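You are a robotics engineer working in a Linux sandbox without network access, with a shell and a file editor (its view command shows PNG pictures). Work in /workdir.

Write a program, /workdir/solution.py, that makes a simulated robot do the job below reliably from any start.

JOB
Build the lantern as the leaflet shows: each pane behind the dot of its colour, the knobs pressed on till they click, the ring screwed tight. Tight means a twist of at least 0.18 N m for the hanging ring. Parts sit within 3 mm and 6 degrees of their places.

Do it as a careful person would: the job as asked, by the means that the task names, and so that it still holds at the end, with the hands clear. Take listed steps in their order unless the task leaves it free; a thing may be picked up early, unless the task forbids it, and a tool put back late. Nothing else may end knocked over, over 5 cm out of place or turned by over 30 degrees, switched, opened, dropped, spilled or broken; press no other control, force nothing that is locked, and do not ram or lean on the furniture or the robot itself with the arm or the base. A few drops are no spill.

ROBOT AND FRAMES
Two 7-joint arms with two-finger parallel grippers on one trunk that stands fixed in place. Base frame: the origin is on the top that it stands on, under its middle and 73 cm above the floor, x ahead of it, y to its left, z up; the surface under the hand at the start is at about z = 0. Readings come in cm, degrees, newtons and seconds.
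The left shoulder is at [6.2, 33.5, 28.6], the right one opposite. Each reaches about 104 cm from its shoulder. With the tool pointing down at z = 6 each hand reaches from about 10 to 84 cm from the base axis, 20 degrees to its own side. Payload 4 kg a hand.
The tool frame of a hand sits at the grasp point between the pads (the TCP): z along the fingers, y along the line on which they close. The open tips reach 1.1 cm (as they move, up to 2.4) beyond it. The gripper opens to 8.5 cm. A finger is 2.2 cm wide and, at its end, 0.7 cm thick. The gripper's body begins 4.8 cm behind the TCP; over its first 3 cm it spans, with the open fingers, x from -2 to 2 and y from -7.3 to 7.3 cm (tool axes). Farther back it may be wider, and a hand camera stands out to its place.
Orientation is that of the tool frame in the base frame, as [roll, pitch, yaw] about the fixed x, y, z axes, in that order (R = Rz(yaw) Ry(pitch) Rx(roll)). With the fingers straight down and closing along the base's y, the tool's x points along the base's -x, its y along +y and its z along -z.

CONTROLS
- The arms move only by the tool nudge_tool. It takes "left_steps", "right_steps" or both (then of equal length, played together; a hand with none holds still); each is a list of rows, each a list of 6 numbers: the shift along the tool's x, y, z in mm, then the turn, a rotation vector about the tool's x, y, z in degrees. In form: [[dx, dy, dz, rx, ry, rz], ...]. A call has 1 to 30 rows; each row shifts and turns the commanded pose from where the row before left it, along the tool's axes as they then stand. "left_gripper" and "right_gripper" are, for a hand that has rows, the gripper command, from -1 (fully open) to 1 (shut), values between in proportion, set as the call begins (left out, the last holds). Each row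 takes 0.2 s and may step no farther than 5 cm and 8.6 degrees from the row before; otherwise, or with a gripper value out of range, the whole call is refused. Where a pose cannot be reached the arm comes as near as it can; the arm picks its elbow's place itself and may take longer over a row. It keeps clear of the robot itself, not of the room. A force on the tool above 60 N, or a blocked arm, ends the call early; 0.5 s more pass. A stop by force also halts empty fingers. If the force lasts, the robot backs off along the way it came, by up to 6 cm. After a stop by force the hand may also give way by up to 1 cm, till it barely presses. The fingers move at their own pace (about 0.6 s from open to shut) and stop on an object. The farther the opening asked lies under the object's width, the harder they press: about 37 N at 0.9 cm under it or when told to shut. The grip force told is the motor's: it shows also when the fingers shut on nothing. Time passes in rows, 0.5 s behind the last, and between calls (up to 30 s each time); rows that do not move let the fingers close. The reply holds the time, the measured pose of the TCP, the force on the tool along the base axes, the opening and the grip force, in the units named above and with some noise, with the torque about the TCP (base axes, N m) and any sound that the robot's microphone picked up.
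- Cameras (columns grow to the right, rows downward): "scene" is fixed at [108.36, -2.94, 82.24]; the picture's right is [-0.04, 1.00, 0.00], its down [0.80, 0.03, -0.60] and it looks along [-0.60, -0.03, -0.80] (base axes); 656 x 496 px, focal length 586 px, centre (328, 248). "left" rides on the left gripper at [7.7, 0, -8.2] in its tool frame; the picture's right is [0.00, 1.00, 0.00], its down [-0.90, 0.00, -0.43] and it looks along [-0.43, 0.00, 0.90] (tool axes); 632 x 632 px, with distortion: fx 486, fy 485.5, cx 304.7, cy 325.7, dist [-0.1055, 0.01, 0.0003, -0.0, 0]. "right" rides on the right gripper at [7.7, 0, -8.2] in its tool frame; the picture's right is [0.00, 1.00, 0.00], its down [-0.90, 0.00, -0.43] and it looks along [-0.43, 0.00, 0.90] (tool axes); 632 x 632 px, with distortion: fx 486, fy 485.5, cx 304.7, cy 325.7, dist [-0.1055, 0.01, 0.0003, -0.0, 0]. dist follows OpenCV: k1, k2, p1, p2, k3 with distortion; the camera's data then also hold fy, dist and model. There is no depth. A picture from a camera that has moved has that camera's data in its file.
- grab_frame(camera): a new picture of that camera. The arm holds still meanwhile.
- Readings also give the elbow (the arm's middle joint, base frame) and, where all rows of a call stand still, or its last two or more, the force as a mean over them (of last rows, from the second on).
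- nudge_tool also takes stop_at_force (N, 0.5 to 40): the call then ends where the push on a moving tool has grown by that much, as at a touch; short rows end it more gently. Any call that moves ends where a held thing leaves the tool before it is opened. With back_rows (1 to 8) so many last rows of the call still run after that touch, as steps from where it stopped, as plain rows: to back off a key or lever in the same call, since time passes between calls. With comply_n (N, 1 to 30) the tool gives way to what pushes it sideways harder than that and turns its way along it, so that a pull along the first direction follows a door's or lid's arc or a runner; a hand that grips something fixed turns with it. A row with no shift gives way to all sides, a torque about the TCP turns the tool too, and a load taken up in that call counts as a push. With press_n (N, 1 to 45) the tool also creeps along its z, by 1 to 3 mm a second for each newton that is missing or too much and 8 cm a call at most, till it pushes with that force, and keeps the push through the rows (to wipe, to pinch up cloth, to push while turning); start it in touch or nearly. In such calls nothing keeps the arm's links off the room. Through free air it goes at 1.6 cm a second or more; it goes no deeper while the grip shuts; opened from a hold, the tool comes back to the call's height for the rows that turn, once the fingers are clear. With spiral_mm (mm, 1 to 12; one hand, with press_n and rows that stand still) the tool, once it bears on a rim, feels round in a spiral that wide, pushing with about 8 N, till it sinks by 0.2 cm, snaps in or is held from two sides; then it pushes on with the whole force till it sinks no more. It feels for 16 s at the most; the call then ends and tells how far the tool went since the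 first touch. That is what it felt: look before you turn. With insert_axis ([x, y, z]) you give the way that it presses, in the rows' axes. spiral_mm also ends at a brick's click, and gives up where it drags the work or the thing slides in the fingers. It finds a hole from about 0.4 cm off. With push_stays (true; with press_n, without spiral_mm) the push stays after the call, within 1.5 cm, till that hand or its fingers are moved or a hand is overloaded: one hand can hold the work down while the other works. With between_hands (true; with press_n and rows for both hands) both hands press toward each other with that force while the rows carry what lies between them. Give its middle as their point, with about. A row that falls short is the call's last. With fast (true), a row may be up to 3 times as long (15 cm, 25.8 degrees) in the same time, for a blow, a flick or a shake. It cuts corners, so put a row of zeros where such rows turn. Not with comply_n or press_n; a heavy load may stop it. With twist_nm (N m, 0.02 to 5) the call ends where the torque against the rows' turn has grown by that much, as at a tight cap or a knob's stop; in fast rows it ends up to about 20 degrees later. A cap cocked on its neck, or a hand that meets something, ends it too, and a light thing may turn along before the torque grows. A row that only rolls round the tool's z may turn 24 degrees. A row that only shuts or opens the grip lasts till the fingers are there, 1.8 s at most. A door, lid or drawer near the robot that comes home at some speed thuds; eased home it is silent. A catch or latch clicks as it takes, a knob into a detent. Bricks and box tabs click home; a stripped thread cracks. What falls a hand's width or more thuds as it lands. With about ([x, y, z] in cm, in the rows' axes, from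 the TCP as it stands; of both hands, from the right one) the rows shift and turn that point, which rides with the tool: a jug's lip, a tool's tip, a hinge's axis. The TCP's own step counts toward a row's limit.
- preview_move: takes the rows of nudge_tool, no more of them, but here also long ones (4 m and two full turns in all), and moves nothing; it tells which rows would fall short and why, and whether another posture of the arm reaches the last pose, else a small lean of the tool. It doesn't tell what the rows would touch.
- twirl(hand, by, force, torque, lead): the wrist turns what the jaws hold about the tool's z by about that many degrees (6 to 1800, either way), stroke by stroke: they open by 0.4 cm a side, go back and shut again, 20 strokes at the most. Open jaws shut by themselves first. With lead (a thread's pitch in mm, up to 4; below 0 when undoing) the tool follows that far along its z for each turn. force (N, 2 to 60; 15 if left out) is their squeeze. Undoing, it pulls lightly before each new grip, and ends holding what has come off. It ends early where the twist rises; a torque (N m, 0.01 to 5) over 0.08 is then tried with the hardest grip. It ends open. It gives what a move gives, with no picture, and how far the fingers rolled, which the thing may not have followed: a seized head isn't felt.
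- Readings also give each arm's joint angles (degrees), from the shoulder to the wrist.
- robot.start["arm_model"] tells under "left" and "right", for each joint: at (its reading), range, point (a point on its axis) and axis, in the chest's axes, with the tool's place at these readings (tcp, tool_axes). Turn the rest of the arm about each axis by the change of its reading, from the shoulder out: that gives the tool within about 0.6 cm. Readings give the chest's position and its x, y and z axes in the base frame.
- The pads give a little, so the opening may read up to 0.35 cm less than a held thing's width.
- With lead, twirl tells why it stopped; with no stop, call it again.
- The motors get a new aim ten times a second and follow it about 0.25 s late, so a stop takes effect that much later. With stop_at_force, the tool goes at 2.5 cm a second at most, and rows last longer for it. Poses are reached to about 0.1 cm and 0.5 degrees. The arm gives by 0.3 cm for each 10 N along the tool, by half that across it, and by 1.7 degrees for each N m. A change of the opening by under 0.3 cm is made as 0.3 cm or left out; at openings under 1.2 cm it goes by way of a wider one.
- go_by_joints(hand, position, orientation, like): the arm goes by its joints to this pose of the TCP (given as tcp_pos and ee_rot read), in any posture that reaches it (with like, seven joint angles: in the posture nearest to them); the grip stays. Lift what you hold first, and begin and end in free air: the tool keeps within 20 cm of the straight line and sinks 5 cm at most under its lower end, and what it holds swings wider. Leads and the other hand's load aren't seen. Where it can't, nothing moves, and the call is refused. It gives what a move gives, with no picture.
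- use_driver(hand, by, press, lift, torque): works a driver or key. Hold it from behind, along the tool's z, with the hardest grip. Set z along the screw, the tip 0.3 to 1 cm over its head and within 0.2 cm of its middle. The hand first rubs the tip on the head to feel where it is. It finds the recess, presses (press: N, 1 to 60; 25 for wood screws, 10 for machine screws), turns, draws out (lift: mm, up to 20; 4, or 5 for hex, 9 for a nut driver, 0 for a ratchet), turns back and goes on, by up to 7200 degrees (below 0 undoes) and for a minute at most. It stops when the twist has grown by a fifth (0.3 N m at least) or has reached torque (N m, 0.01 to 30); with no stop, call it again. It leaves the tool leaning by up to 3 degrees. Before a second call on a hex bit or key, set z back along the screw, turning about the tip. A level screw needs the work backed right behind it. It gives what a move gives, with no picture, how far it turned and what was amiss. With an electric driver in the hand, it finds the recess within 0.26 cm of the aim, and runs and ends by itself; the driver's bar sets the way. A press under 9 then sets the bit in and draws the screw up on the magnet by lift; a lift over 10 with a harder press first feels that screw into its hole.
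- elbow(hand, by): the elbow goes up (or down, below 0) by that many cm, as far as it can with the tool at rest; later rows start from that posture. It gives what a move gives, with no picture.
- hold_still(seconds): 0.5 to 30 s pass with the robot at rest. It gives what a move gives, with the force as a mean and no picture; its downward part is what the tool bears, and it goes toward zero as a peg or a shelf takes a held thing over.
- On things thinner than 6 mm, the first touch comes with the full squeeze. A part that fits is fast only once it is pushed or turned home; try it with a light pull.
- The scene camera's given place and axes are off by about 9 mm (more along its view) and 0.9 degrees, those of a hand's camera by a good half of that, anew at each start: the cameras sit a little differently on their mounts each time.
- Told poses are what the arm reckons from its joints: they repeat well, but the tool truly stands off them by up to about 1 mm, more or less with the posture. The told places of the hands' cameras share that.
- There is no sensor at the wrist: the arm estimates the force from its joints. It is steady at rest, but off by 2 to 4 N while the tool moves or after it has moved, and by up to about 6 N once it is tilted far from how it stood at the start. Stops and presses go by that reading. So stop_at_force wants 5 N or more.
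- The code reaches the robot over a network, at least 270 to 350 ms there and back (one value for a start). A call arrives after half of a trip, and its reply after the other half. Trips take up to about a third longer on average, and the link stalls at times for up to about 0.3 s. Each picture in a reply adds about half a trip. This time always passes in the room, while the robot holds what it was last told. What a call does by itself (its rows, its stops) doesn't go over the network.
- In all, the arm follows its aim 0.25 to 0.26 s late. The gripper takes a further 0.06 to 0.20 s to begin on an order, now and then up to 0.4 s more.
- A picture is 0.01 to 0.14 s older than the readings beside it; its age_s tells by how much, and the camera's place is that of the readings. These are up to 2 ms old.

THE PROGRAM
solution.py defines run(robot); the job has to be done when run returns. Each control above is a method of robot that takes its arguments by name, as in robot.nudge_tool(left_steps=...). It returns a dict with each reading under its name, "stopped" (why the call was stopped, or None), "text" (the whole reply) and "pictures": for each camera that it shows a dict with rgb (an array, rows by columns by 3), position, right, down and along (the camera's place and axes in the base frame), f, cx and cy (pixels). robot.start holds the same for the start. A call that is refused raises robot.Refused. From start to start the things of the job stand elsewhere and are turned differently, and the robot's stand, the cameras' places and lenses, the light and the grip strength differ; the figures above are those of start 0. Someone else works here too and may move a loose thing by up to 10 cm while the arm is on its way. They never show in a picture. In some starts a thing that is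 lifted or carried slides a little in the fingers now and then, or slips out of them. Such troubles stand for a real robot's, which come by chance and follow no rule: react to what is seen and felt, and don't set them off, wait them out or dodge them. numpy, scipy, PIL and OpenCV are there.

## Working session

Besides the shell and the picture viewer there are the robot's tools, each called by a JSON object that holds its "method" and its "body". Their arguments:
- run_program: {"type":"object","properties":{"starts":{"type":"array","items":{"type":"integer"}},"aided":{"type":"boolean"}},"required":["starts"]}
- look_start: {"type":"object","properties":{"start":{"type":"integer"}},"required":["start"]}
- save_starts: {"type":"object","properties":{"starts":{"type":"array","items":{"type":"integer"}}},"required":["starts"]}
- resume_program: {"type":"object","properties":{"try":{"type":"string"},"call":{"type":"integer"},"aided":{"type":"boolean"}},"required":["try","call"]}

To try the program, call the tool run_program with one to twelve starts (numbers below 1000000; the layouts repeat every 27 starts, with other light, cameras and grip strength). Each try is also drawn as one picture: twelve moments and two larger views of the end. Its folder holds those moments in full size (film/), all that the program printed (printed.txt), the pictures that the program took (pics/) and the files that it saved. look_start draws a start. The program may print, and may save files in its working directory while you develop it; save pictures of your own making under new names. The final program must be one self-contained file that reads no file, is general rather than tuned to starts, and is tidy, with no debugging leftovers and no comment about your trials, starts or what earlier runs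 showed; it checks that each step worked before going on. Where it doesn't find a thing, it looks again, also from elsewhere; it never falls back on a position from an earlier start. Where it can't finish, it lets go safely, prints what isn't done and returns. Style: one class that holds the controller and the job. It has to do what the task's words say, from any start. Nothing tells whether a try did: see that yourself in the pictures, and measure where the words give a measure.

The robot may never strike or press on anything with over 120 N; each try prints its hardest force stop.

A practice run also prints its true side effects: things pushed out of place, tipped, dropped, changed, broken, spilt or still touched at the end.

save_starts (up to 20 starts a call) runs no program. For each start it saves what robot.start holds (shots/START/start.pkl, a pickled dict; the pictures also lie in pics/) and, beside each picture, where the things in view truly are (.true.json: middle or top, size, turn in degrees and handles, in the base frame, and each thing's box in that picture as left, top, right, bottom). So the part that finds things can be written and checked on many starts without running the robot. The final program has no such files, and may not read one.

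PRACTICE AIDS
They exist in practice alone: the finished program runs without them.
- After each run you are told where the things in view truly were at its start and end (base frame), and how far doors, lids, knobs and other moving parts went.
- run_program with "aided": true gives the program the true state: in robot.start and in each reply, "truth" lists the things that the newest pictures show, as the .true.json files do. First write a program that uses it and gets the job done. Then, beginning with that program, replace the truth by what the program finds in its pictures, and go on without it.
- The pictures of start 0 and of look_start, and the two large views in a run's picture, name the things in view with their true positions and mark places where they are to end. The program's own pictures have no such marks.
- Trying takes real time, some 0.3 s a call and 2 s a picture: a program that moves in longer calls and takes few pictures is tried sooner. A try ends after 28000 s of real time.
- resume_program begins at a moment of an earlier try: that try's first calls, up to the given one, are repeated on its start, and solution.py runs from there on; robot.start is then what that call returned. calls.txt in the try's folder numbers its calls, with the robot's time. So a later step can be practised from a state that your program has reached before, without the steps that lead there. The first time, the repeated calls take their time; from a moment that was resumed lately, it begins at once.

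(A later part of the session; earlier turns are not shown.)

```bash
cd /workdir; cat > tmp/lib.py <<'E'
import json,pickle,numpy as np,cv2
def loadpic(path):
    c=json.load(open(path.replace('.png','.json')))
    for k in ('position','right','down','along'): c[k]=np.array(c[k],float)
    c['rgb']=cv2.imread(path)[:,:,::-1].copy()
    return c
def KD(c):
    K=np.array([[c['f'],0,c['cx']],[0,c.get('fy',c['f']),c['cy']],[0,0,1.]])
    return K,np.array(c.get('dist',[0,0,0,0,0]),float)
def ray(c,uv):
    K,D=KD(c)
    p=cv2.undistortPointsIter(np.array(uv,float).reshape(-1,1,2),K,D,None,None,(3,50,1e-9)).reshape(-1,2)
    d=p[:,:1]*c['right']+p[:,1:]*c['down']+c['along']
    return d/np.linalg.norm(d,axis=1,keepdims=True)
def onz(c,uv,z):
    d=ray(c,uv); return c['position']+d*((z-c['position'][2])/d[:,2:])
def proj(c,P):
    K,D=KD(c)
    P=np.array(P,float).reshape(-1,3)-c['position']
    Q=np.stack([P@c['right'],P@c['down'],P@c['along']],1)
    return cv2.projectPoints(Q,np.zeros(3),np.zeros(3),K,D)[0].reshape(-1,2)
def tri(cs,uvs):
    A=np.zeros((3,3));b=np.zeros(3)
    for c,uv in zip(cs,uvs):
        d=ray(c,uv)[0];M=np.eye(3)-np.outer(d,d);A+=M;b+=M@c['position']
    return np.linalg.solve(A,b)
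E
cd tmp; python3 -c "
from lib import *
c=loadpic('../shots/0/pics/000_scene.png'); r=loadpic('../shots/0/pics/000_right.png')
print(onz(c,[(153,243),(345,150)],0), onz(r,[(165,256)],0))
print('pane board',onz(c,[(88,345),(193,488),(333,372)],0.8), onz(r,[(297,286)],.8))
print('part board',onz(c,[(490,256),(554,174),(368,185)],0.8))
print('table',onz(c,[(627,160),(255,490),(0,195)],0.))
print('basin',onz(c,[(30,192),(120,285),(0,385)],9))
for z in (15,20,22,25): print(z,onz(c,[(75,72),(303,0)],z))
for s in range(27):
    d=pickle.load(open(f'../shots/{s}/start.pkl','rb'))
    p=d['pictures']
    print(s,d['left_tcp_pos'],d['right_tcp_pos'],d['chest position'],p['scene']['position'],p['scene']['f'],p['scene']['rgb'].shape,p['left']['f'],p['left']['rgb'].shape,p['left']['dist'][:2],p['right']['f'])
"
```

```text
[[ 46.57918438 -36.55572881   0.        ]
 [ 21.54757281  -3.19518234   0.        ]] [[ 46.46309528 -34.95812754   0.        ]]
pane board [[ 67.34292074 -41.86020158   0.8       ]
 [ 87.69154038 -21.78871296   0.8       ]
 [ 70.2463595   -3.80389653   0.8       ]] [[ 49.27712558 -22.40406399   0.8       ]]
part board [[47.5183087  22.42635429  0.8       ]
 [27.3074096  37.15990772  0.8       ]
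 [31.71383202  1.39827449  0.8       ]]
table [[ 22.01894992  52.74630528   0.        ]
 [ 87.39093353 -13.62351543   0.        ]
 [ 36.48023575 -67.93847533   0.        ]]
basin [[ 43.46147744 -56.02525499   9.        ]
 [ 61.39674615 -36.04725266   9.        ]
 [ 77.83117401 -47.93170327   9.        ]]
15 [[ 18.72633322 -53.8109633   15.        ]
 [ -7.65454009 -13.14159923  15.        ]]
20 [[ 25.39153747 -50.02817305  20.        ]
 [  0.97235908 -12.38300321  20.        ]]
22 [[ 28.05761917 -48.51505695  22.        ]
 [  4.42311875 -12.07956481  22.        ]]
25 [[ 32.05674172 -46.2453828   25.        ]
 [  9.59925826 -11.6244072   25.        ]]
0 [45.51, 6.6, 37.25] [40.53, -21.78, 36.02] [-0.01, -0.0, 28.57] [108.36  -2.94  82.24] 585.9 (496, 656, 3) 486.0 (632, 632, 3) [-0.1055  0.01  ] 486.0
1 [36.49, 8.99, 36.29] [46.62, -28.06, 36.36] [-0.0, -0.01, 28.56] [109.62  -1.32  83.33] 579.4 (496, 656, 3) 486.0 (632, 632, 3) [-0.1055  0.01  ] 486.0
2 [54.09, 5.4, 29.25] [43.97, -44.64, 28.29] [-0.01, 0.0, 28.59] [ 97.72 -87.15 105.47] 681.4 (496, 656, 3) 486.0 (632, 632, 3) [-0.1055  0.01  ] 486.0
3 [45.91, 2.29, 36.79] [52.27, -47.22, 30.37] [0.01, -0.02, 28.59] [ 96.   100.66  81.74] 681.4 (496, 656, 3) 486.0 (632, 632, 3) [-0.1055  0.01  ] 486.0
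4 [45.96, -0.2, 37.23] [47.88, -41.47, 29.66] [-0.0, -0.02, 28.59] [107.44 -57.67  68.43] 589.6 (496, 656, 3) 486.0 (632, 632, 3) [-0.1055  0.01  ] 486.0
5 [45.71, 5.07, 37.24] [43.94, -44.79, 27.39] [0.01, 0.02, 28.59] [ 84.7  -64.3   77.61] 488.2 (496, 656, 3) 486.0 (632, 632, 3) [-0.1055  0.01  ] 486.0
6 [36.63, 8.47, 34.26] [46.74, -27.64, 34.75] [-0.0, 0.01, 28.59] [121.13   4.07  70.75] 588.1 (496, 656, 3) 486.0 (632, 632, 3) [-0.1055  0.01  ] 486.0
7 [43.64, 14.61, 32.07] [46.73, -27.8, 34.95] [0.01, 0.0, 28.57] [157.64  -2.59  81.36] 681.4 (496, 656, 3) 486.0 (632, 632, 3) [-0.1055  0.01  ] 486.0
8 [45.62, 5.53, 37.2] [48.6, -38.16, 31.9] [0.02, -0.03, 28.56] [ 94.68 -60.69  77.76] 518.2 (496, 656, 3) 486.0 (632, 632, 3) [-0.1055  0.01  ] 486.0
9 [36.55, 8.86, 36.14] [39.74, -23.14, 36.04] [0.0, 0.01, 28.6] [106.2   -2.07  89.21] 569.3 (496, 656, 3) 486.0 (632, 632, 3) [-0.1055  0.01  ] 486.0
10 [43.1, 16.03, 35.7] [42.62, -17.28, 36.18] [0.01, -0.02, 28.57] [139.42  -9.27 104.45] 681.4 (496, 656, 3) 486.0 (632, 632, 3) [-0.1055  0.01  ] 486.0
11 [36.51, 9.09, 36.19] [48.84, -23.92, 28.55] [-0.0, -0.01, 28.57] [102.36 -20.92  85.74] 523.0 (496, 656, 3) 486.0 (632, 632, 3) [-0.1055  0.01  ] 486.0
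12 [45.13, 8.71, 32.69] [35.48, -29.23, 36.07] [0.01, 0.0, 28.59] [ 87.42 -55.07  88.72] 565.8 (496, 656, 3) 486.0 (632, 632, 3) [-0.1055  0.01  ] 486.0
13 [43.48, 14.98, 29.15] [46.01, -28.86, 36.01] [0.0, 0.01, 28.57] [121.99 -24.67  66.71] 518.0 (496, 656, 3) 486.0 (632, 632, 3) [-0.1055  0.01  ] 486.0
14 [36.27, 10.0, 34.4] [38.08, -25.77, 34.8] [0.01, 0.0, 28.57] [109.32 -19.97  77.65] 536.2 (496, 656, 3) 486.0 (632, 632, 3) [-0.1055  0.01  ] 486.0
15 [45.92, 0.93, 36.33] [44.89, -49.95, 35.63] [0.02, -0.0, 28.58] [105.48 -68.15 114.07] 681.4 (496, 656, 3) 486.0 (632, 632, 3) [-0.1055  0.01  ] 486.0
16 [43.57, 14.88, 31.66] [37.81, -26.24, 32.96] [0.01, -0.01, 28.59] [110.66 -31.04  71.78] 494.1 (496, 656, 3) 486.0 (632, 632, 3) [-0.1055  0.01  ] 486.0
17 [45.47, 6.84, 37.21] [47.74, -26.02, 33.89] [-0.0, 0.0, 28.57] [106.5  -45.37  63.86] 535.0 (496, 656, 3) 486.0 (632, 632, 3) [-0.1055  0.01  ] 486.0
18 [43.56, 14.69, 26.75] [45.19, -30.25, 28.44] [0.01, -0.01, 28.57] [115.55 -15.65  74.69] 568.7 (496, 656, 3) 486.0 (632, 632, 3) [-0.1055  0.01  ] 486.0
19 [53.85, 7.0, 29.9] [36.77, -27.71, 36.13] [0.0, -0.01, 28.6] [ 78.58 -74.78  68.53] 537.3 (496, 656, 3) 486.0 (632, 632, 3) [-0.1055  0.01  ] 486.0
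20 [44.36, 12.4, 30.17] [41.88, -19.08, 31.85] [-0.02, -0.01, 28.58] [100.02   3.75  91.05] 598.6 (496, 656, 3) 486.0 (632, 632, 3) [-0.1055  0.01  ] 486.0
21 [42.9, 16.51, 36.0] [41.6, -19.7, 26.62] [-0.01, -0.01, 28.55] [106.67 -20.85  81.84] 546.9 (496, 656, 3) 486.0 (632, 632, 3) [-0.1055  0.01  ] 486.0
22 [44.93, 9.91, 26.37] [39.66, -23.24, 36.99] [-0.0, 0.0, 28.58] [119.19  14.08  73.32] 578.8 (496, 656, 3) 486.0 (632, 632, 3) [-0.1055  0.01  ] 486.0
23 [45.88, 3.3, 36.45] [38.3, -38.59, 30.46] [0.01, 0.01, 28.58] [ 79.78 -74.72  70.94] 495.2 (496, 656, 3) 486.0 (632, 632, 3) [-0.1055  0.01  ] 486.0
24 [36.37, 9.57, 36.94] [47.69, -26.1, 27.29] [0.0, 0.01, 28.58] [99.36 -0.69 91.77] 575.4 (496, 656, 3) 486.0 (632, 632, 3) [-0.1055  0.01  ] 486.0
25 [45.96, 1.38, 37.26] [36.52, -27.89, 34.33] [-0.0, 0.02, 28.56] [ 93.58 -44.04  91.34] 538.4 (496, 656, 3) 486.0 (632, 632, 3) [-0.1055  0.01  ] 486.0
26 [45.34, 8.08, 36.64] [48.31, -24.78, 33.13] [-0.01, -0.01, 28.59] [152.95  -1.87  90.86] 681.4 (496, 656, 3) 486.0 (632, 632, 3) [-0.1055  0.01  ] 486.0
```

```bash
cd /workdir; mkdir -p dev; cat > dev/base.py <<'E'
import math, time, pickle, json
import numpy as np, cv2
from scipy.spatial.transform import Rotation as Rot

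CAM_AT = np.array([7.7, 0, -8.2])
def down(yaw):
    """tool pointing down, camera looking toward heading yaw"""
    return Rot.from_euler('z', yaw, degrees=True).as_matrix() @ np.diag([-1., 1., -1.])
def rot(axis, deg):
    a=np.array(axis,float); return Rot.from_rotvec(a/np.linalg.norm(a)*math.radians(deg)).as_matrix()

class B:
    def __init__(s, robot):
        s.r = robot; s.last = robot.start
        s.cmd = {h: s.pose(h) for h in ('left', 'right')}
    def pose(s, h):
        return np.array(s.last[h+'_tcp_pos'], float), Rot.from_euler('xyz', s.last[h+'_ee_rot'], degrees=True).as_matrix()
    def rows(s, p0, R0, p1, R1, step=4.0, astep=8.0, n=None):
        rv = Rot.from_matrix(R0.T @ R1).as_rotvec(degrees=True)
        if n is None: n = max(1, math.ceil(np.linalg.norm(p1-p0)/step), math.ceil(np.linalg.norm(rv)/astep))
        out = []; R = R0
        for i in range(n):
            out.append([*(R.T @ (p1-p0)/n*10), *(rv/n)])
            R = R @ Rot.from_rotvec(rv/n, degrees=True).as_matrix()
        return [[float(x) for x in r] for r in out]
    def move(s, h, p, R=None, grip=None, step=4.0, astep=8.0, pad=0, **kw):
        p0, R0 = s.cmd[h]; p = np.array(p, float)
        if R is None: R = R0
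        rows = s.rows(p0, R0, p, R, step, astep) + [[0.]*6]*pad
        for i in range(0, len(rows), 30):
            a = {h+'_steps': rows[i:i+30], **kw}
            if grip is not None: a[h+'_gripper'] = grip
            s.last = s.r.nudge_tool(**a)
            if s.last['stopped']: break
        s.cmd[h] = (p, R)
        if s.last['stopped']:
            print('STOPPED', s.last['stopped']); s.cmd[h] = s.pose(h)
        return s.last
    def err(s,h):
        p,R=s.pose(h); return np.round(p-s.cmd[h][0],2), np.round(Rot.from_matrix(R@s.cmd[h][1].T).as_rotvec(degrees=True),2)
    def show(s,h,tag=''):
        l=s.last
        print(tag,'t',l['time_s'],l[h+'_tcp_pos'],l[h+'_ee_rot'],'err',*s.err(h),'F',l[h+'_ft_force'],'T',l[h+'_wrist_torque'],'w',l[h+'_grip_width'],l[h+'_grasp_force'],'q',l[h+'_joint angles'],list(l.get('pictures',{})))
    def campose(s, cam, target, heading):
        """tool pose such that camera at cam looks at target; picture 'down' toward heading"""
        cam=np.array(cam,float); a=np.array(target,float)-cam; a/=np.linalg.norm(a)
        d=np.array([math.cos(math.radians(heading)),math.sin(math.radians(heading)),0]); d-=a*(a@d); d/=np.linalg.norm(d)
        c,sn=0.9025,0.4308
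        x=-c*d-sn*a; z=-sn*d+c*a
        x/=np.linalg.norm(x); z/=np.linalg.norm(z)
        R=np.stack([x,np.cross(z,x),z],1)
        return cam-R@CAM_AT,R
E
cat > dev/e1.py <<'E'
def run(robot):
    b=B(robot)
    h='right'
    b.move('left',[35,25,38],down(20)); b.show('left'); print(b.last['text'])
    b.move(h,[42,-15,38],down(-70)); b.show(h)
    b.move(h,[36,-18,36],down(-142)); b.show(h)
    n=np.array([0.64,0.49,0.59])
    for tgt,d in (([27,-24,12],36),([33,-32,12],24),([21,-16,12],24)):
        tgt=np.array(tgt,float)
        p,R=b.campose(tgt+n*d,tgt,-142)
        b.move(h,p,R); b.show(h)
        g=robot.grab_frame(camera=h); print(g.keys(), g['text'])
E
cat dev/base.py dev/e1.py > solution.py
```

```text
(no output)
```

{"method": "run_program", "body": {"starts": [0]}}

```text
start 0: the program ran to its end; ended at 16 s after 9 calls; force stops 0; side effects: none; picture: runs/004_start0/film.png
truly, at the start (base frame, cm): lantern frame middle [43.0, -3.7, 7.6], turned -46.0 degrees; lantern candlestick middle [37.4, 12.7, 4.6], turned -47.0 degrees; drip pan middle [40.7, 22.2, 1.4], turned 143.0 degrees; lantern candle middle [25.4, 18.0, 3.3], turned 104.0 degrees; red lantern pane middle [65.2, -19.0, 6.8], turned 135.0 degrees; yellow lantern pane middle [66.0, -28.0, 6.8], turned 135.0 degrees; green lantern pane middle [67.2, -12.7, 6.8], turned 135.0 degrees; blue lantern pane middle [72.3, -26.0, 6.8], turned 135.0 degrees; red lantern pane middle [57.0, -27.2, 6.8], turned 135.0 degrees; yellow lantern pane middle [74.2, -19.8, 6.8], turned 135.0 degrees; green lantern pane middle [59.0, -20.9, 6.8], turned 135.0 degrees; blue lantern pane middle [64.1, -34.2, 6.8], turned 135.0 degrees; lantern roof middle [14.6, 12.1, 5.0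], turned 45.0 degrees; lantern crown middle [31.5, 25.5, 1.7], turned -137.0 degrees; smoke hood middle [24.5, 31.1, 1.4], turned -92.0 degrees; acorn knob middle [69.7, -6.7, 1.9], turned 135.0 degrees
truly, at the end (base frame, cm): lantern frame middle [43.0, -3.7, 7.6], turned -46.0 degrees; lantern candlestick middle [37.4, 12.7, 4.6], turned -47.0 degrees; drip pan middle [40.7, 22.2, 1.4], turned 143.0 degrees; lantern candle middle [25.4, 18.0, 3.3], turned 104.0 degrees; red lantern pane middle [65.2, -19.0, 6.8], turned 135.0 degrees; yellow lantern pane middle [66.0, -28.0, 6.8], turned 135.0 degrees; green lantern pane middle [67.2, -12.7, 6.8], turned 135.0 degrees; blue lantern pane middle [72.3, -26.0, 6.8], turned 135.0 degrees; red lantern pane middle [57.0, -27.2, 6.8], turned 135.0 degrees; yellow lantern pane middle [74.2, -19.8, 6.8], turned 135.0 degrees; green lantern pane middle [59.0, -20.9, 6.8], turned 135.0 degrees; blue lantern pane middle [64.1, -34.2, 6.8], turned 135.0 degrees; lantern roof middle [14.6, 12.1, 5.0], turned 45.0 degrees; lantern crown middle [31.5, 25.5, 1.7], turned -137.0 degrees; smoke hood middle [24.5, 31.1, 1.4], turned -92.0 degrees; acorn knob middle [69.7, -6.7, 1.9], turned 135.0 degrees
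 t 2.7 [35.08, 24.93, 37.98] [-179.8, -0.2, -160.0] err [ 0.08 -0.07 -0.02] [-0.26  0.12  0.  ] F [0.7, 1.1, -0.1] T [-0.02, 0.14, -0.02] w 8.53 0.0 q [10.8, -1.5, -4.0, 94.7, -0.4, 86.9, 145.2] []
time_s: 2.7
left_tcp_pos: [35.08, 24.93, 37.98]
left_ee_rot: [-179.8, -0.2, -160.0]
left_ft_force: [0.7, 1.1, -0.1]
left_wrist_torque: [-0.02, 0.14, -0.02]
left_grip_width: 8.53
left_grasp_force: 0.0
left_joint angles: [10.8, -1.5, -4.0, 94.7, -0.4, 86.9, 145.2]
left_elbow: [5.01, 33.69, 70.6]
right_tcp_pos: [40.53, -21.79, 36.02]
right_ee_rot: [179.9, 0.0, 179.9]
right_ft_force: [-0.1, 0.0, 0.0]
right_wrist_torque: [0.01, -0.01, -0.01]
right_grip_width: 8.53
right_grasp_force: 0.1
right_joint angles: [-35.2, 18.3, -71.6, 87.8, 17.3, 86.4, 143.3]
right_elbow: [15.79, -41.1, 68.72]
left joints allow a turn about the tool's z of: [30.0, -320.0]
chest position: [-0.01, -0.0, 28.57]
chest axes: [[1.0, 0.0, 0.0], [0.0, 1.0, 0.0], [0.0, 0.0, 1.0]]
 t 5.4 [41.98, -15.0, 38.04] [180.0, 0.2, 109.8] err [-0.02  0.    0.04] [-0.19 -0.07 -0.2 ] F [1.8, -0.1, 1.0] T [-0.02, 0.11, 0.05] w 8.53 0.1 q [-8.7, 18.1, -50.5, 78.0, 14.1, 90.2, 69.5] []
 t 8.1 [35.99, -17.95, 36.04] [179.9, 0.0, 37.9] err [-0.01  0.05  0.04] [-0.08 -0.06 -0.1 ] F [0.3, -1.3, 1.1] T [0.28, 0.0, 0.05] w 8.53 0.0 q [-8.1, 5.1, -37.9, 92.5, 3.2, 83.4, 7.8] []
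 t 9.8 [41.6, -12.85, 29.74] [-179.3, 28.4, 38.2] err [-0.01  0.04  0.07] [-0.2   0.01 -0.13] F [-0.7, 0.6, 0.0] T [-0.07, -0.07, 0.14] w 8.53 0.0 q [14.2, 40.3, -35.9, 63.7, 17.6, 110.4, -8.8] []
dict_keys(['stopped', 'text', 'taken', 'pictures']) taken
 t 12.0 [39.87, -26.84, 22.57] [-179.1, 28.3, 38.2] err [-0.06 -0.07 -0.02] [ 0.    0.04 -0.23] F [-2.6, 1.2, -0.2] T [-0.15, -0.12, 0.17] w 8.53 0.1 q [-4.3, 34.3, -35.8, 88.9, 21.5, 92.1, 1.6] []
dict_keys(['stopped', 'text', 'taken', 'pictures']) taken
 t 15.3 [27.91, -10.78, 22.63] [-179.3, 28.3, 38.1] err [-0.02 -0.01  0.04] [-0.13 -0.07 -0.23] F [-1.5, 0.8, -1.3] T [-0.07, -0.04, 0.07] w 8.53 0.0 q [16.4, 32.8, -40.5, 93.5, 11.0, 88.2, -22.2] []
dict_keys(['stopped', 'text', 'taken', 'pictures']) taken
```

```bash
cd /workdir; ls -R runs/004_start0; cat runs/004_start0/calls.txt | cut -c1-200
```

```text
runs/004_start0:
calls.txt
film
film.png
pics
printed.txt
solution.py

runs/004_start0/film:
00_0s.png
01_0s.png
02_5s.png
03_5s.png
04_5s.png
05_5s.png
06_12s.png
07_12s.png
08_12s.png
09_12s.png
10_16s.png
11_16s.png

runs/004_start0/pics:
000_left.json
000_left.png
000_right.json
000_right.png
000_scene.json
000_scene.png
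006_right.json
006_right.png
009_right.json
009_right.png
011_right.json
011_right.png
1 2.7 s nudge_tool
2 5.4 s nudge_tool
3 8.1 s nudge_tool
4 9.8 s nudge_tool
5 10.2 s grab_frame
6 12.0 s nudge_tool
7 12.4 s grab_frame
8 15.3 s nudge_tool
9 15.7 s grab_frame
```

```bash
cd /workdir; python3 -c "
import cv2,numpy as np
for n in ('006','009','011'):
    im=cv2.imread(f'runs/004_start0/pics/{n}_right.png')
    im=cv2.rotate(im,cv2.ROTATE_180)
    cv2.imwrite(f'tmp/l{n}.png',cv2.resize(im,None,fx=2,fy=2,interpolation=cv2.INTER_CUBIC))
"
```

```text
(no output)
```

View /workdir/tmp/l009.png

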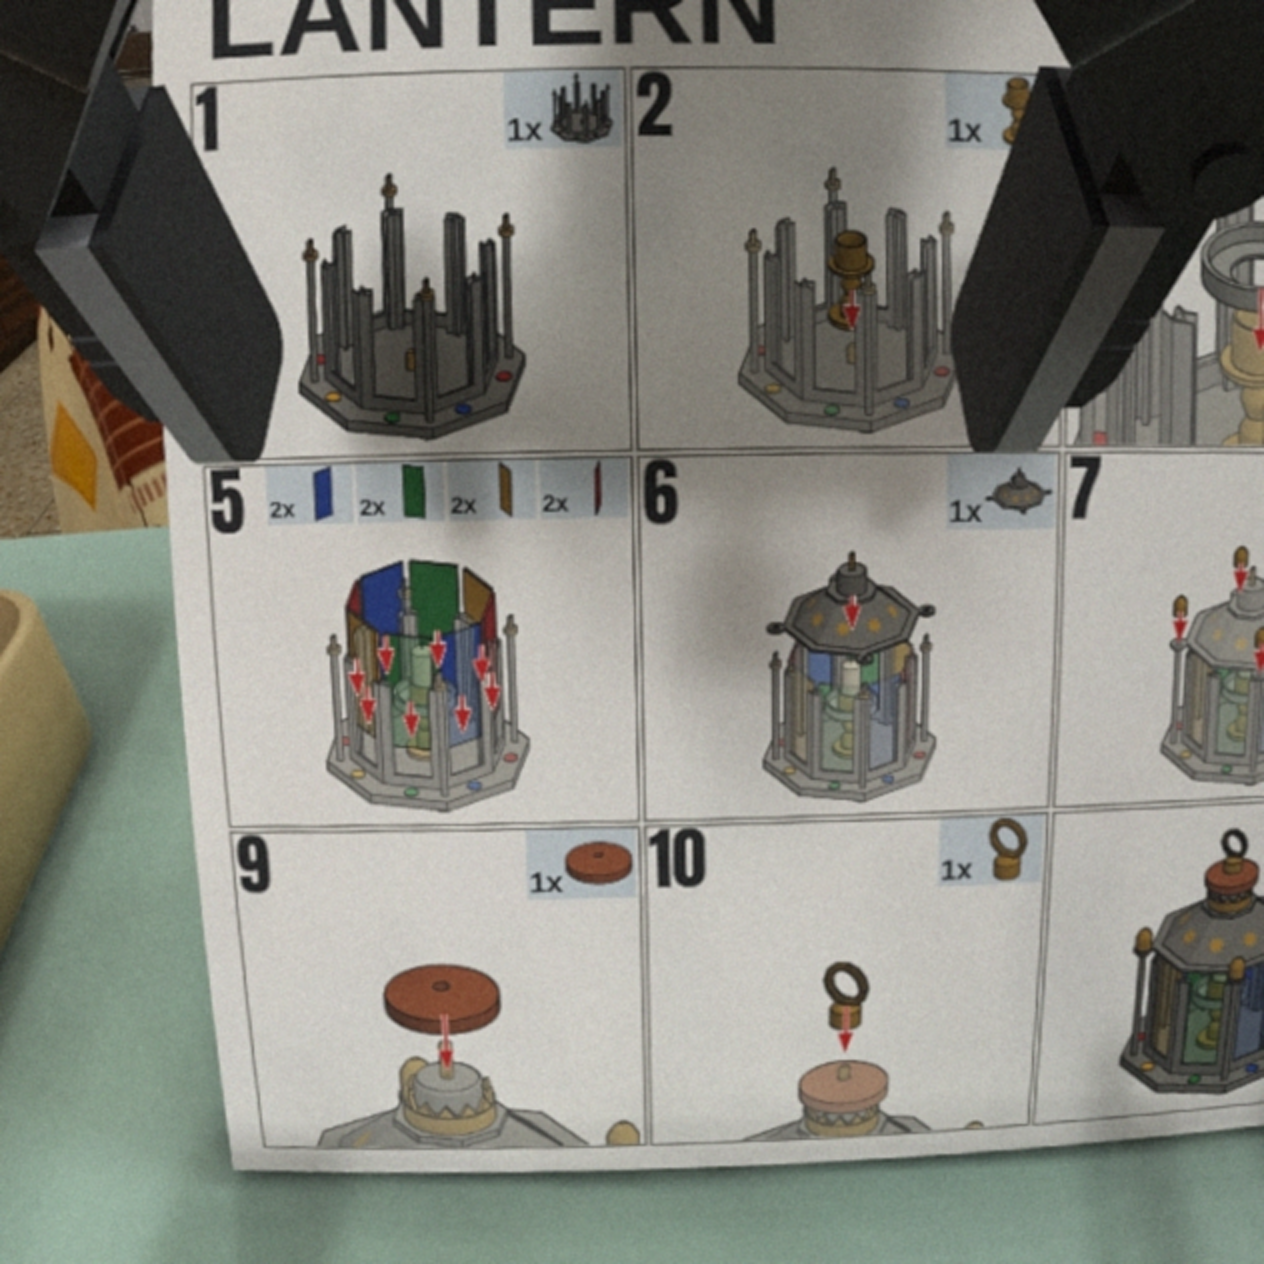

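View /workdir/tmp/l011.png

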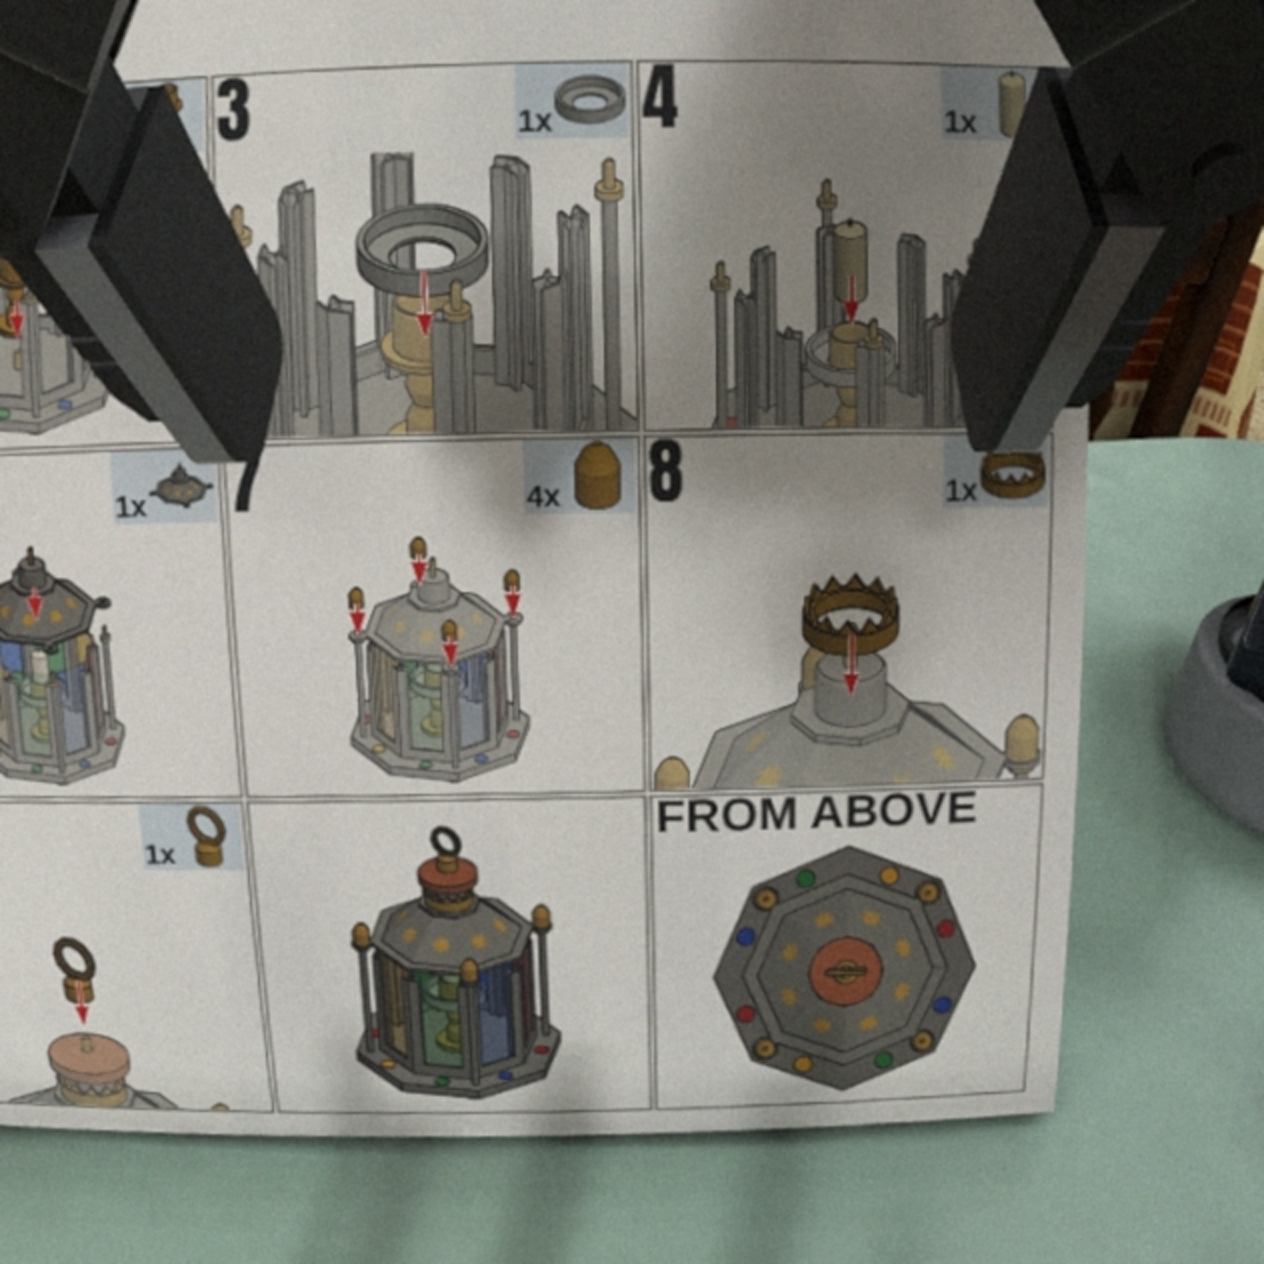

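```bash
cd /workdir; cat > dev/e2.py <<'E'
def run(robot):
    b=B(robot)
    def view(h,tgt,d,elev,head,tag):
        tgt=np.array(tgt,float)
        a=np.array([math.cos(math.radians(head))*math.cos(math.radians(elev)),math.sin(math.radians(head))*math.cos(math.radians(elev)),-math.sin(math.radians(elev))])
        p,R=b.campose(tgt-a*d,tgt,head)
        b.move(h,p,R); b.show(h,tag)
        robot.grab_frame(camera=h)
    b.move('right',[50,-40,38],down(-30))
    F=[43,-3.7,8]
    view('left',F,28,90,0,'top')
    view('left',F,28,65,0,'f0')
    view('left',F,28,65,60,'f60')
    view('left',F,28,65,120,'f120')
    view('left',F,28,65,180,'f180')
    view('left',[43,-3.7,10],26,45,220,'f220')
    view('left',[43,-3.7,10],26,30,240,'f240')
    b.move('left',[40,15,32],down(180))
    view('left',[30,20,1],36,90,180,'parts')
    view('left',[37.4,12.7,4],20,60,180,'stick')
    view('left',[37.4,12.7,4],20,35,200,'stick')
    b.move('left',[40,20,25],down(180))
    view('left',[40.7,22.2,1],17,65,180,'pan')
    view('left',[28,28,1],18,65,180,'crown hood')
    view('left',[28,28,1],20,40,180,'crown hood')
    b.move('left',[30,20,25],down(180))
    view('left',[14.6,12.1,5],24,65,180,'roof')
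    view('left',[14.6,12.1,5],26,45,200,'roof')
    b.move('left',[30,15,25],down(200))
    view('left',[29,6,2],19,65,220,'ring')
    view('left',[29,6,2],22,50,240,'ring')
    b.move('left',[35,25,35],down(120))
    view('right',[66,-22,6],34,90,-45,'panes')
    view('right',[66,-22,6],26,60,-45,'panes')
    view('right',[66,-22,6],26,55,-135,'panes')
    b.move('right',[66,-15,25],down(-100))
    view('right',[75,-12,1],19,70,-100,'knobs')
E
cat dev/base.py dev/e2.py > solution.py
```

```text
(no output)
```

{"method": "run_program", "body": {"starts": [0]}}

```text
start 0: the program ran to its end; ended at 73 s after 49 calls; force stops 0; side effects: none; picture: runs/005_start0/film.png
truly, at the start (base frame, cm): lantern frame middle [43.0, -3.7, 7.6], turned -46.0 degrees; lantern candlestick middle [37.4, 12.7, 4.6], turned -47.0 degrees; drip pan middle [40.7, 22.2, 1.4], turned 143.0 degrees; lantern candle middle [25.4, 18.0, 3.3], turned 104.0 degrees; red lantern pane middle [65.2, -19.0, 6.8], turned 135.0 degrees; yellow lantern pane middle [66.0, -28.0, 6.8], turned 135.0 degrees; green lantern pane middle [67.2, -12.7, 6.8], turned 135.0 degrees; blue lantern pane middle [72.3, -26.0, 6.8], turned 135.0 degrees; red lantern pane middle [57.0, -27.2, 6.8], turned 135.0 degrees; yellow lantern pane middle [74.2, -19.8, 6.8], turned 135.0 degrees; green lantern pane middle [59.0, -20.9, 6.8], turned 135.0 degrees; blue lantern pane middle [64.1, -34.2, 6.8], turned 135.0 degrees; lantern roof middle [14.6, 12.1, 5.0], turned 45.0 degrees; lantern crown middle [31.5, 25.5, 1.7], turned -137.0 degrees; smoke hood middle [24.5, 31.1, 1.4], turned -92.0 degrees; acorn knob middle [69.7, -6.7, 1.9], turned 135.0 degrees
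truly, at the end (base frame, cm): lantern frame middle [43.9, -9.2, 7.6], turned -50.0 degrees; lantern candlestick middle [37.4, 12.7, 4.6], turned -47.0 degrees; drip pan middle [40.7, 22.2, 1.4], turned 143.0 degrees; lantern candle middle [25.4, 18.0, 3.3], turned 104.0 degrees; red lantern pane middle [65.1, -19.2, 6.8], turned 135.0 degrees; yellow lantern pane middle [66.0, -28.0, 6.8], turned 135.0 degrees; green lantern pane middle [67.2, -12.7, 6.8], turned 135.0 degrees; blue lantern pane middle [72.3, -26.0, 6.8], turned 135.0 degrees; red lantern pane middle [57.0, -27.2, 6.8], turned 135.0 degrees; yellow lantern pane middle [74.2, -19.8, 6.8], turned 135.0 degrees; green lantern pane middle [59.0, -20.9, 6.8], turned 135.0 degrees; blue lantern pane middle [64.1, -34.2, 6.8], turned 135.0 degrees; lantern roof middle [14.6, 12.1, 5.0], turned 45.0 degrees; lantern crown middle [31.5, 25.5, 1.7], turned -137.0 degrees; smoke hood middle [24.5, 31.1, 1.4], turned -92.0 degrees; acorn knob middle [69.7, -6.7, 1.9], turned 135.0 degrees
 [-0.07, 0.44, 0.08] w 8.53 0.0 q [32.1, 25.9, 3.7, 108.1, -5.1, 50.1, -25.4] []
stick t 30.6 [42.68, 14.6, 12.17] [179.6, 29.6, 19.6] err [-0.02 -0.03  0.05] [-0.37 -0.01 -0.2 ] F [-1.1, -0.5, -1.5] T [-0.05, 0.23, -0.02] w 8.53 0.0 q [16.4, 42.9, 3.6, 87.3, -18.9, 76.1, -24.0] []
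pan t 35.1 [40.25, 22.16, 8.14] [-180.0, -0.5, 0.0] err [-0.01 -0.04  0.  ] [0.   0.02 0.  ] F [1.0, 0.3, 0.2] T [-0.01, 0.19, 0.06] w 8.53 0.0 q [20.0, 27.3, 3.3, 121.4, -2.6, 30.9, -14.9] []
crown hood t 37.4 [27.94, 27.98, 8.98] [179.9, -0.7, 0.0] err [-0.04 -0.02 -0.06] [-0.1  -0.18 -0.  ] F [0.7, 0.1, 0.4] T [-0.13, 0.13, -0.06] w 8.53 0.0 q [15.2, 14.8, 3.0, 144.1, -1.9, 20.4, -10.5] []
crown hood t 39.6 [32.94, 27.96, 9.6] [179.9, 24.3, -0.2] err [ 0.03 -0.04  0.02] [-0.09 -0.18 -0.16] F [0.2, -0.7, -0.9] T [0.1, 0.25, -0.09] w 8.53 0.1 q [8.4, 32.6, 1.9, 114.0, -4.4, 57.7, -3.3] []
roof t 44.1 [17.03, 12.06, 18.4] [-180.0, -0.4, 0.1] err [-0.09 -0.04 -0.08] [-0.    0.12  0.1 ] F [1.7, 0.8, 0.2] T [-0.1, 0.26, -0.02] w 8.53 0.0 q [39.9, 1.4, -22.7, 131.4, 1.2, 47.2, -63.4] []
roof t 46.3 [22.51, 14.93, 18.26] [179.6, 19.6, 20.0] err [ 0.03 -0.04  0.04] [-0.39 -0.02  0.13] F [-1.1, -1.3, -0.1] T [-0.01, -0.04, -0.21] w 8.53 0.1 q [20.7, 11.2, -8.9, 124.7, -15.9, 57.8, -39.7] []
ring t 50.5 [29.26, 6.16, 10.91] [-179.8, -0.6, 39.8] err [-0.05 -0.1  -0.04] [ 0.21  0.06 -0.2 ] F [0.2, 0.7, 0.4] T [-0.13, 0.13, 0.05] w 8.53 0.1 q [43.2, 24.1, -8.1, 119.6, 6.6, 36.9, -95.6] []
ring t 52.9 [31.33, 9.95, 12.8] [-180.0, 14.5, 59.9] err [ 0.01 -0.06 -0.04] [-0.01  0.01 -0.1 ] F [-0.3, -1.0, -0.4] T [-0.06, -0.03, -0.01] w 8.53 0.1 q [17.9, 21.4, -14.2, 122.5, -15.5, 37.4, -78.7] []
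panes t 61.1 [63.34, -28.66, 31.71] [179.3, -18.1, 139.4] err [-5.08 -4.24  2.43] [-4.56 -5.89  4.13] F [-1.6, -0.5, 1.6] T [-0.05, -0.32, -0.18] w 8.53 0.0 q [-6.4, 55.3, -25.0, 21.5, 6.6, 117.0, 131.2] []
panes t 63.9 [58.11, -23.89, 22.42] [179.1, 11.4, 138.8] err [-4.58 -5.2   1.48] [-4.08 -5.66  3.92] F [-0.1, 1.1, -0.7] T [-0.11, -0.2, -0.01] w 8.53 0.0 q [-2.4, 31.7, -28.2, 84.6, 27.2, 63.2, 105.9] []
panes t 67.7 [65.58, -22.55, 22.5] [173.0, 8.8, 47.7] err [-4.64 -4.77  2.02] [-4.28 -5.47  3.81] F [-1.2, -0.6, -0.2] T [0.0, -0.23, 0.13] w 8.53 0.0 q [13.2, 47.7, -5.3, 50.0, 14.5, 86.6, 29.9] []
knobs t 72.0 [70.92, -17.64, 11.57] [174.3, -1.6, 84.2] err [-4.01 -5.27  1.62] [-4.66 -5.1   3.84] F [-1.0, -0.5, -2.1] T [-0.07, -0.34, -0.05] w 8.53 0.1 q [6.9, 55.3, -16.2, 55.8, 15.3, 64.8, 62.7] []
```

```bash
cd /workdir; head -12 runs/005_start0/printed.txt | cut -c1-230; ls runs/005_start0/pics/*.png | xargs -n1 basename | tr '\n' ' '; cat > tmp/sheet.py <<'E'
import cv2,numpy as np,sys,glob,os
out=sys.argv[1]; cols=int(sys.argv[2]); sc=float(sys.argv[3]); fs=sys.argv[4:]
ims=[]
for f in fs:
    im=cv2.imread(f); 
    if im.shape[:2]!=(632,632): 
        k=632/max(im.shape[:2]); t=cv2.resize(im,None,fx=k,fy=k); im=np.zeros((632,632,3),np.uint8); im[:t.shape[0],:t.shape[1]]=t
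    im=cv2.resize(im,None,fx=sc,fy=sc,interpolation=cv2.INTER_AREA if sc<1 else cv2.INTER_CUBIC)
    cv2.putText(im,os.path.basename(f)[:-4],(3,14),0,.5,(0,0,255),1); ims.append(im)
while len(ims)%cols: ims.append(ims[0]*0)
cv2.imwrite(out,np.vstack([np.hstack(ims[i:i+cols]) for i in range(0,len(ims),cols)]))
E
python3 tmp/sheet.py tmp/s.png 3 1 $(ls runs/005_start0/pics/*.png | grep -v 000_ | head -9)
```

```text
top t 4.4 [46.39, -3.77, 25.35] [179.8, -25.6, -179.9] err [-0.03 -0.07  0.07] [0.18 0.08 0.01] F [0.3, 0.9, -0.2] T [-0.14, 0.38, 0.14] w 8.53 0.0 q [30.1, 54.2, -14.6, 37.1, -4.8, 109.4, 138.2] []
f0 t 6.8 [38.83, -3.66, 25.16] [-179.7, -0.6, 179.8] err [0.04 0.04 0.05] [-0.3   0.08 -0.2 ] F [-0.2, 0.4, -0.2] T [-0.08, -0.18, 0.02] w 8.53 0.1 q [39.5, 28.3, -13.0, 80.3, 5.8, 72.2, 127.4] []
f60 t 9.8 [40.86, -7.41, 25.12] [179.8, -0.6, -119.9] err [-0.04 -0.07  0.01] [0.03 0.21 0.1 ] F [-0.5, 2.2, 0.0] T [-0.33, -0.02, -0.21] w 8.53 0.0 q [49.7, 33.0, 1.8, 71.3, -1.7, 75.8, 72.1] []
f120 t 12.9 [45.14, -7.47, 25.11] [-180.0, -0.4, -60.1] err [ 0.04 -0.13  0.  ] [ 0.1   0.06 -0.1 ] F [0.0, 0.6, -0.9] T [-0.12, -0.01, -0.03] w 8.53 0.0 q [53.9, 37.1, 16.1, 65.0, -10.0, 78.8, 21.0] []
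f180 t 16.0 [47.19, -3.75, 25.15] [179.8, -0.4, 0.1] err [-0.02 -0.05  0.04] [-0.2   0.12  0.1 ] F [-0.4, -0.3, -0.5] T [0.07, 0.01, -0.12] w 8.53 0.1 q [57.7, 36.9, 30.9, 68.2, -18.2, 79.0, -28.8] []
f220 t 18.7 [49.49, 1.7, 23.25] [179.7, 19.5, 40.1] err [0.06 0.01 0.03] [-0.23 -0.17  0.2 ] F [0.5, -0.3, -1.6] T [0.0, 0.31, -0.22] w 8.53 0.0 q [42.2, 41.7, 34.0, 67.7, -37.5, 89.4, -48.5] []
f240 t 20.9 [48.77, 6.17, 20.64] [179.6, 34.6, 60.0] err [ 0.01 -0.11  0.04] [-0.27 -0.23  0.23] F [1.5, -1.5, 0.0] T [0.15, 0.31, -0.15] w 8.53 0.0 q [31.2, 39.8, 32.2, 84.0, -50.5, 84.9, -46.6] []
parts t 26.0 [26.57, 19.95, 26.24] [-180.0, -25.9, 0.1] err [-0.01 -0.05 -0.04] [ 0.   -0.38  0.1 ] F [0.6, 1.0, -0.1] T [-0.32, -0.36, -0.09] w 8.53 0.1 q [47.5, -18.2, -9.1, 135.2, 24.3, 50.5, -70.2] []
stick t 28.4 [39.19, 12.65, 13.69] [179.9, 4.6, 0.1] err [ 0.11 -0.05 -0.06] [-0.1   0.12  0.11] F [1.5, -0.1, -0.9] T [-0.07, 0.44, 0.08] w 8.53 0.0 q [32.1, 25.9, 3.7, 108.1, -5.1, 50.1, -25.4] []
stick t 30.6 [42.68, 14.6, 12.17] [179.6, 29.6, 19.6] err [-0.02 -0.03  0.05] [-0.37 -0.01 -0.2 ] F [-1.1, -0.5, -1.5] T [-0.05, 0.23, -0.02] w 8.53 0.0 q [16.4, 42.9, 3.6, 87.3, -18.9, 76.1, -24.0] []
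pan t 35.1 [40.25, 22.16, 8.14] [-180.0, -0.5, 0.0] err [-0.01 -0.04  0.  ] [0.   0.02 0.  ] F [1.0, 0.3, 0.2] T [-0.01, 0.19, 0.06] w 8.53 0.0 q [20.0, 27.3, 3.3, 121.4, -2.6, 30.9, -14.9] []
crown hood t 37.4 [27.94, 27.98, 8.98] [179.9, -0.7, 0.0] err [-0.04 -0.02 -0.06] [-0.1  -0.18 -0.  ] F [0.7, 0.1, 0.4] T [-0.13, 0.13, -0.06] w 8.53 0.0 q [15.2, 14.8, 3.0, 144.1, -1.9, 20.4, -10.5] []
000_left.png 000_right.png 000_scene.png 003_left.png 006_left.png 008_left.png 011_left.png 013_left.png 016_left.png 018_left.png 022_left.png 024_left.png 027_left.png 030_left.png 033_left.png 035_left.png 039_left.png 041_left.png 045_left.png 047_left.png 051_right.png 054_right.png 056_right.png 060_right.png 
```

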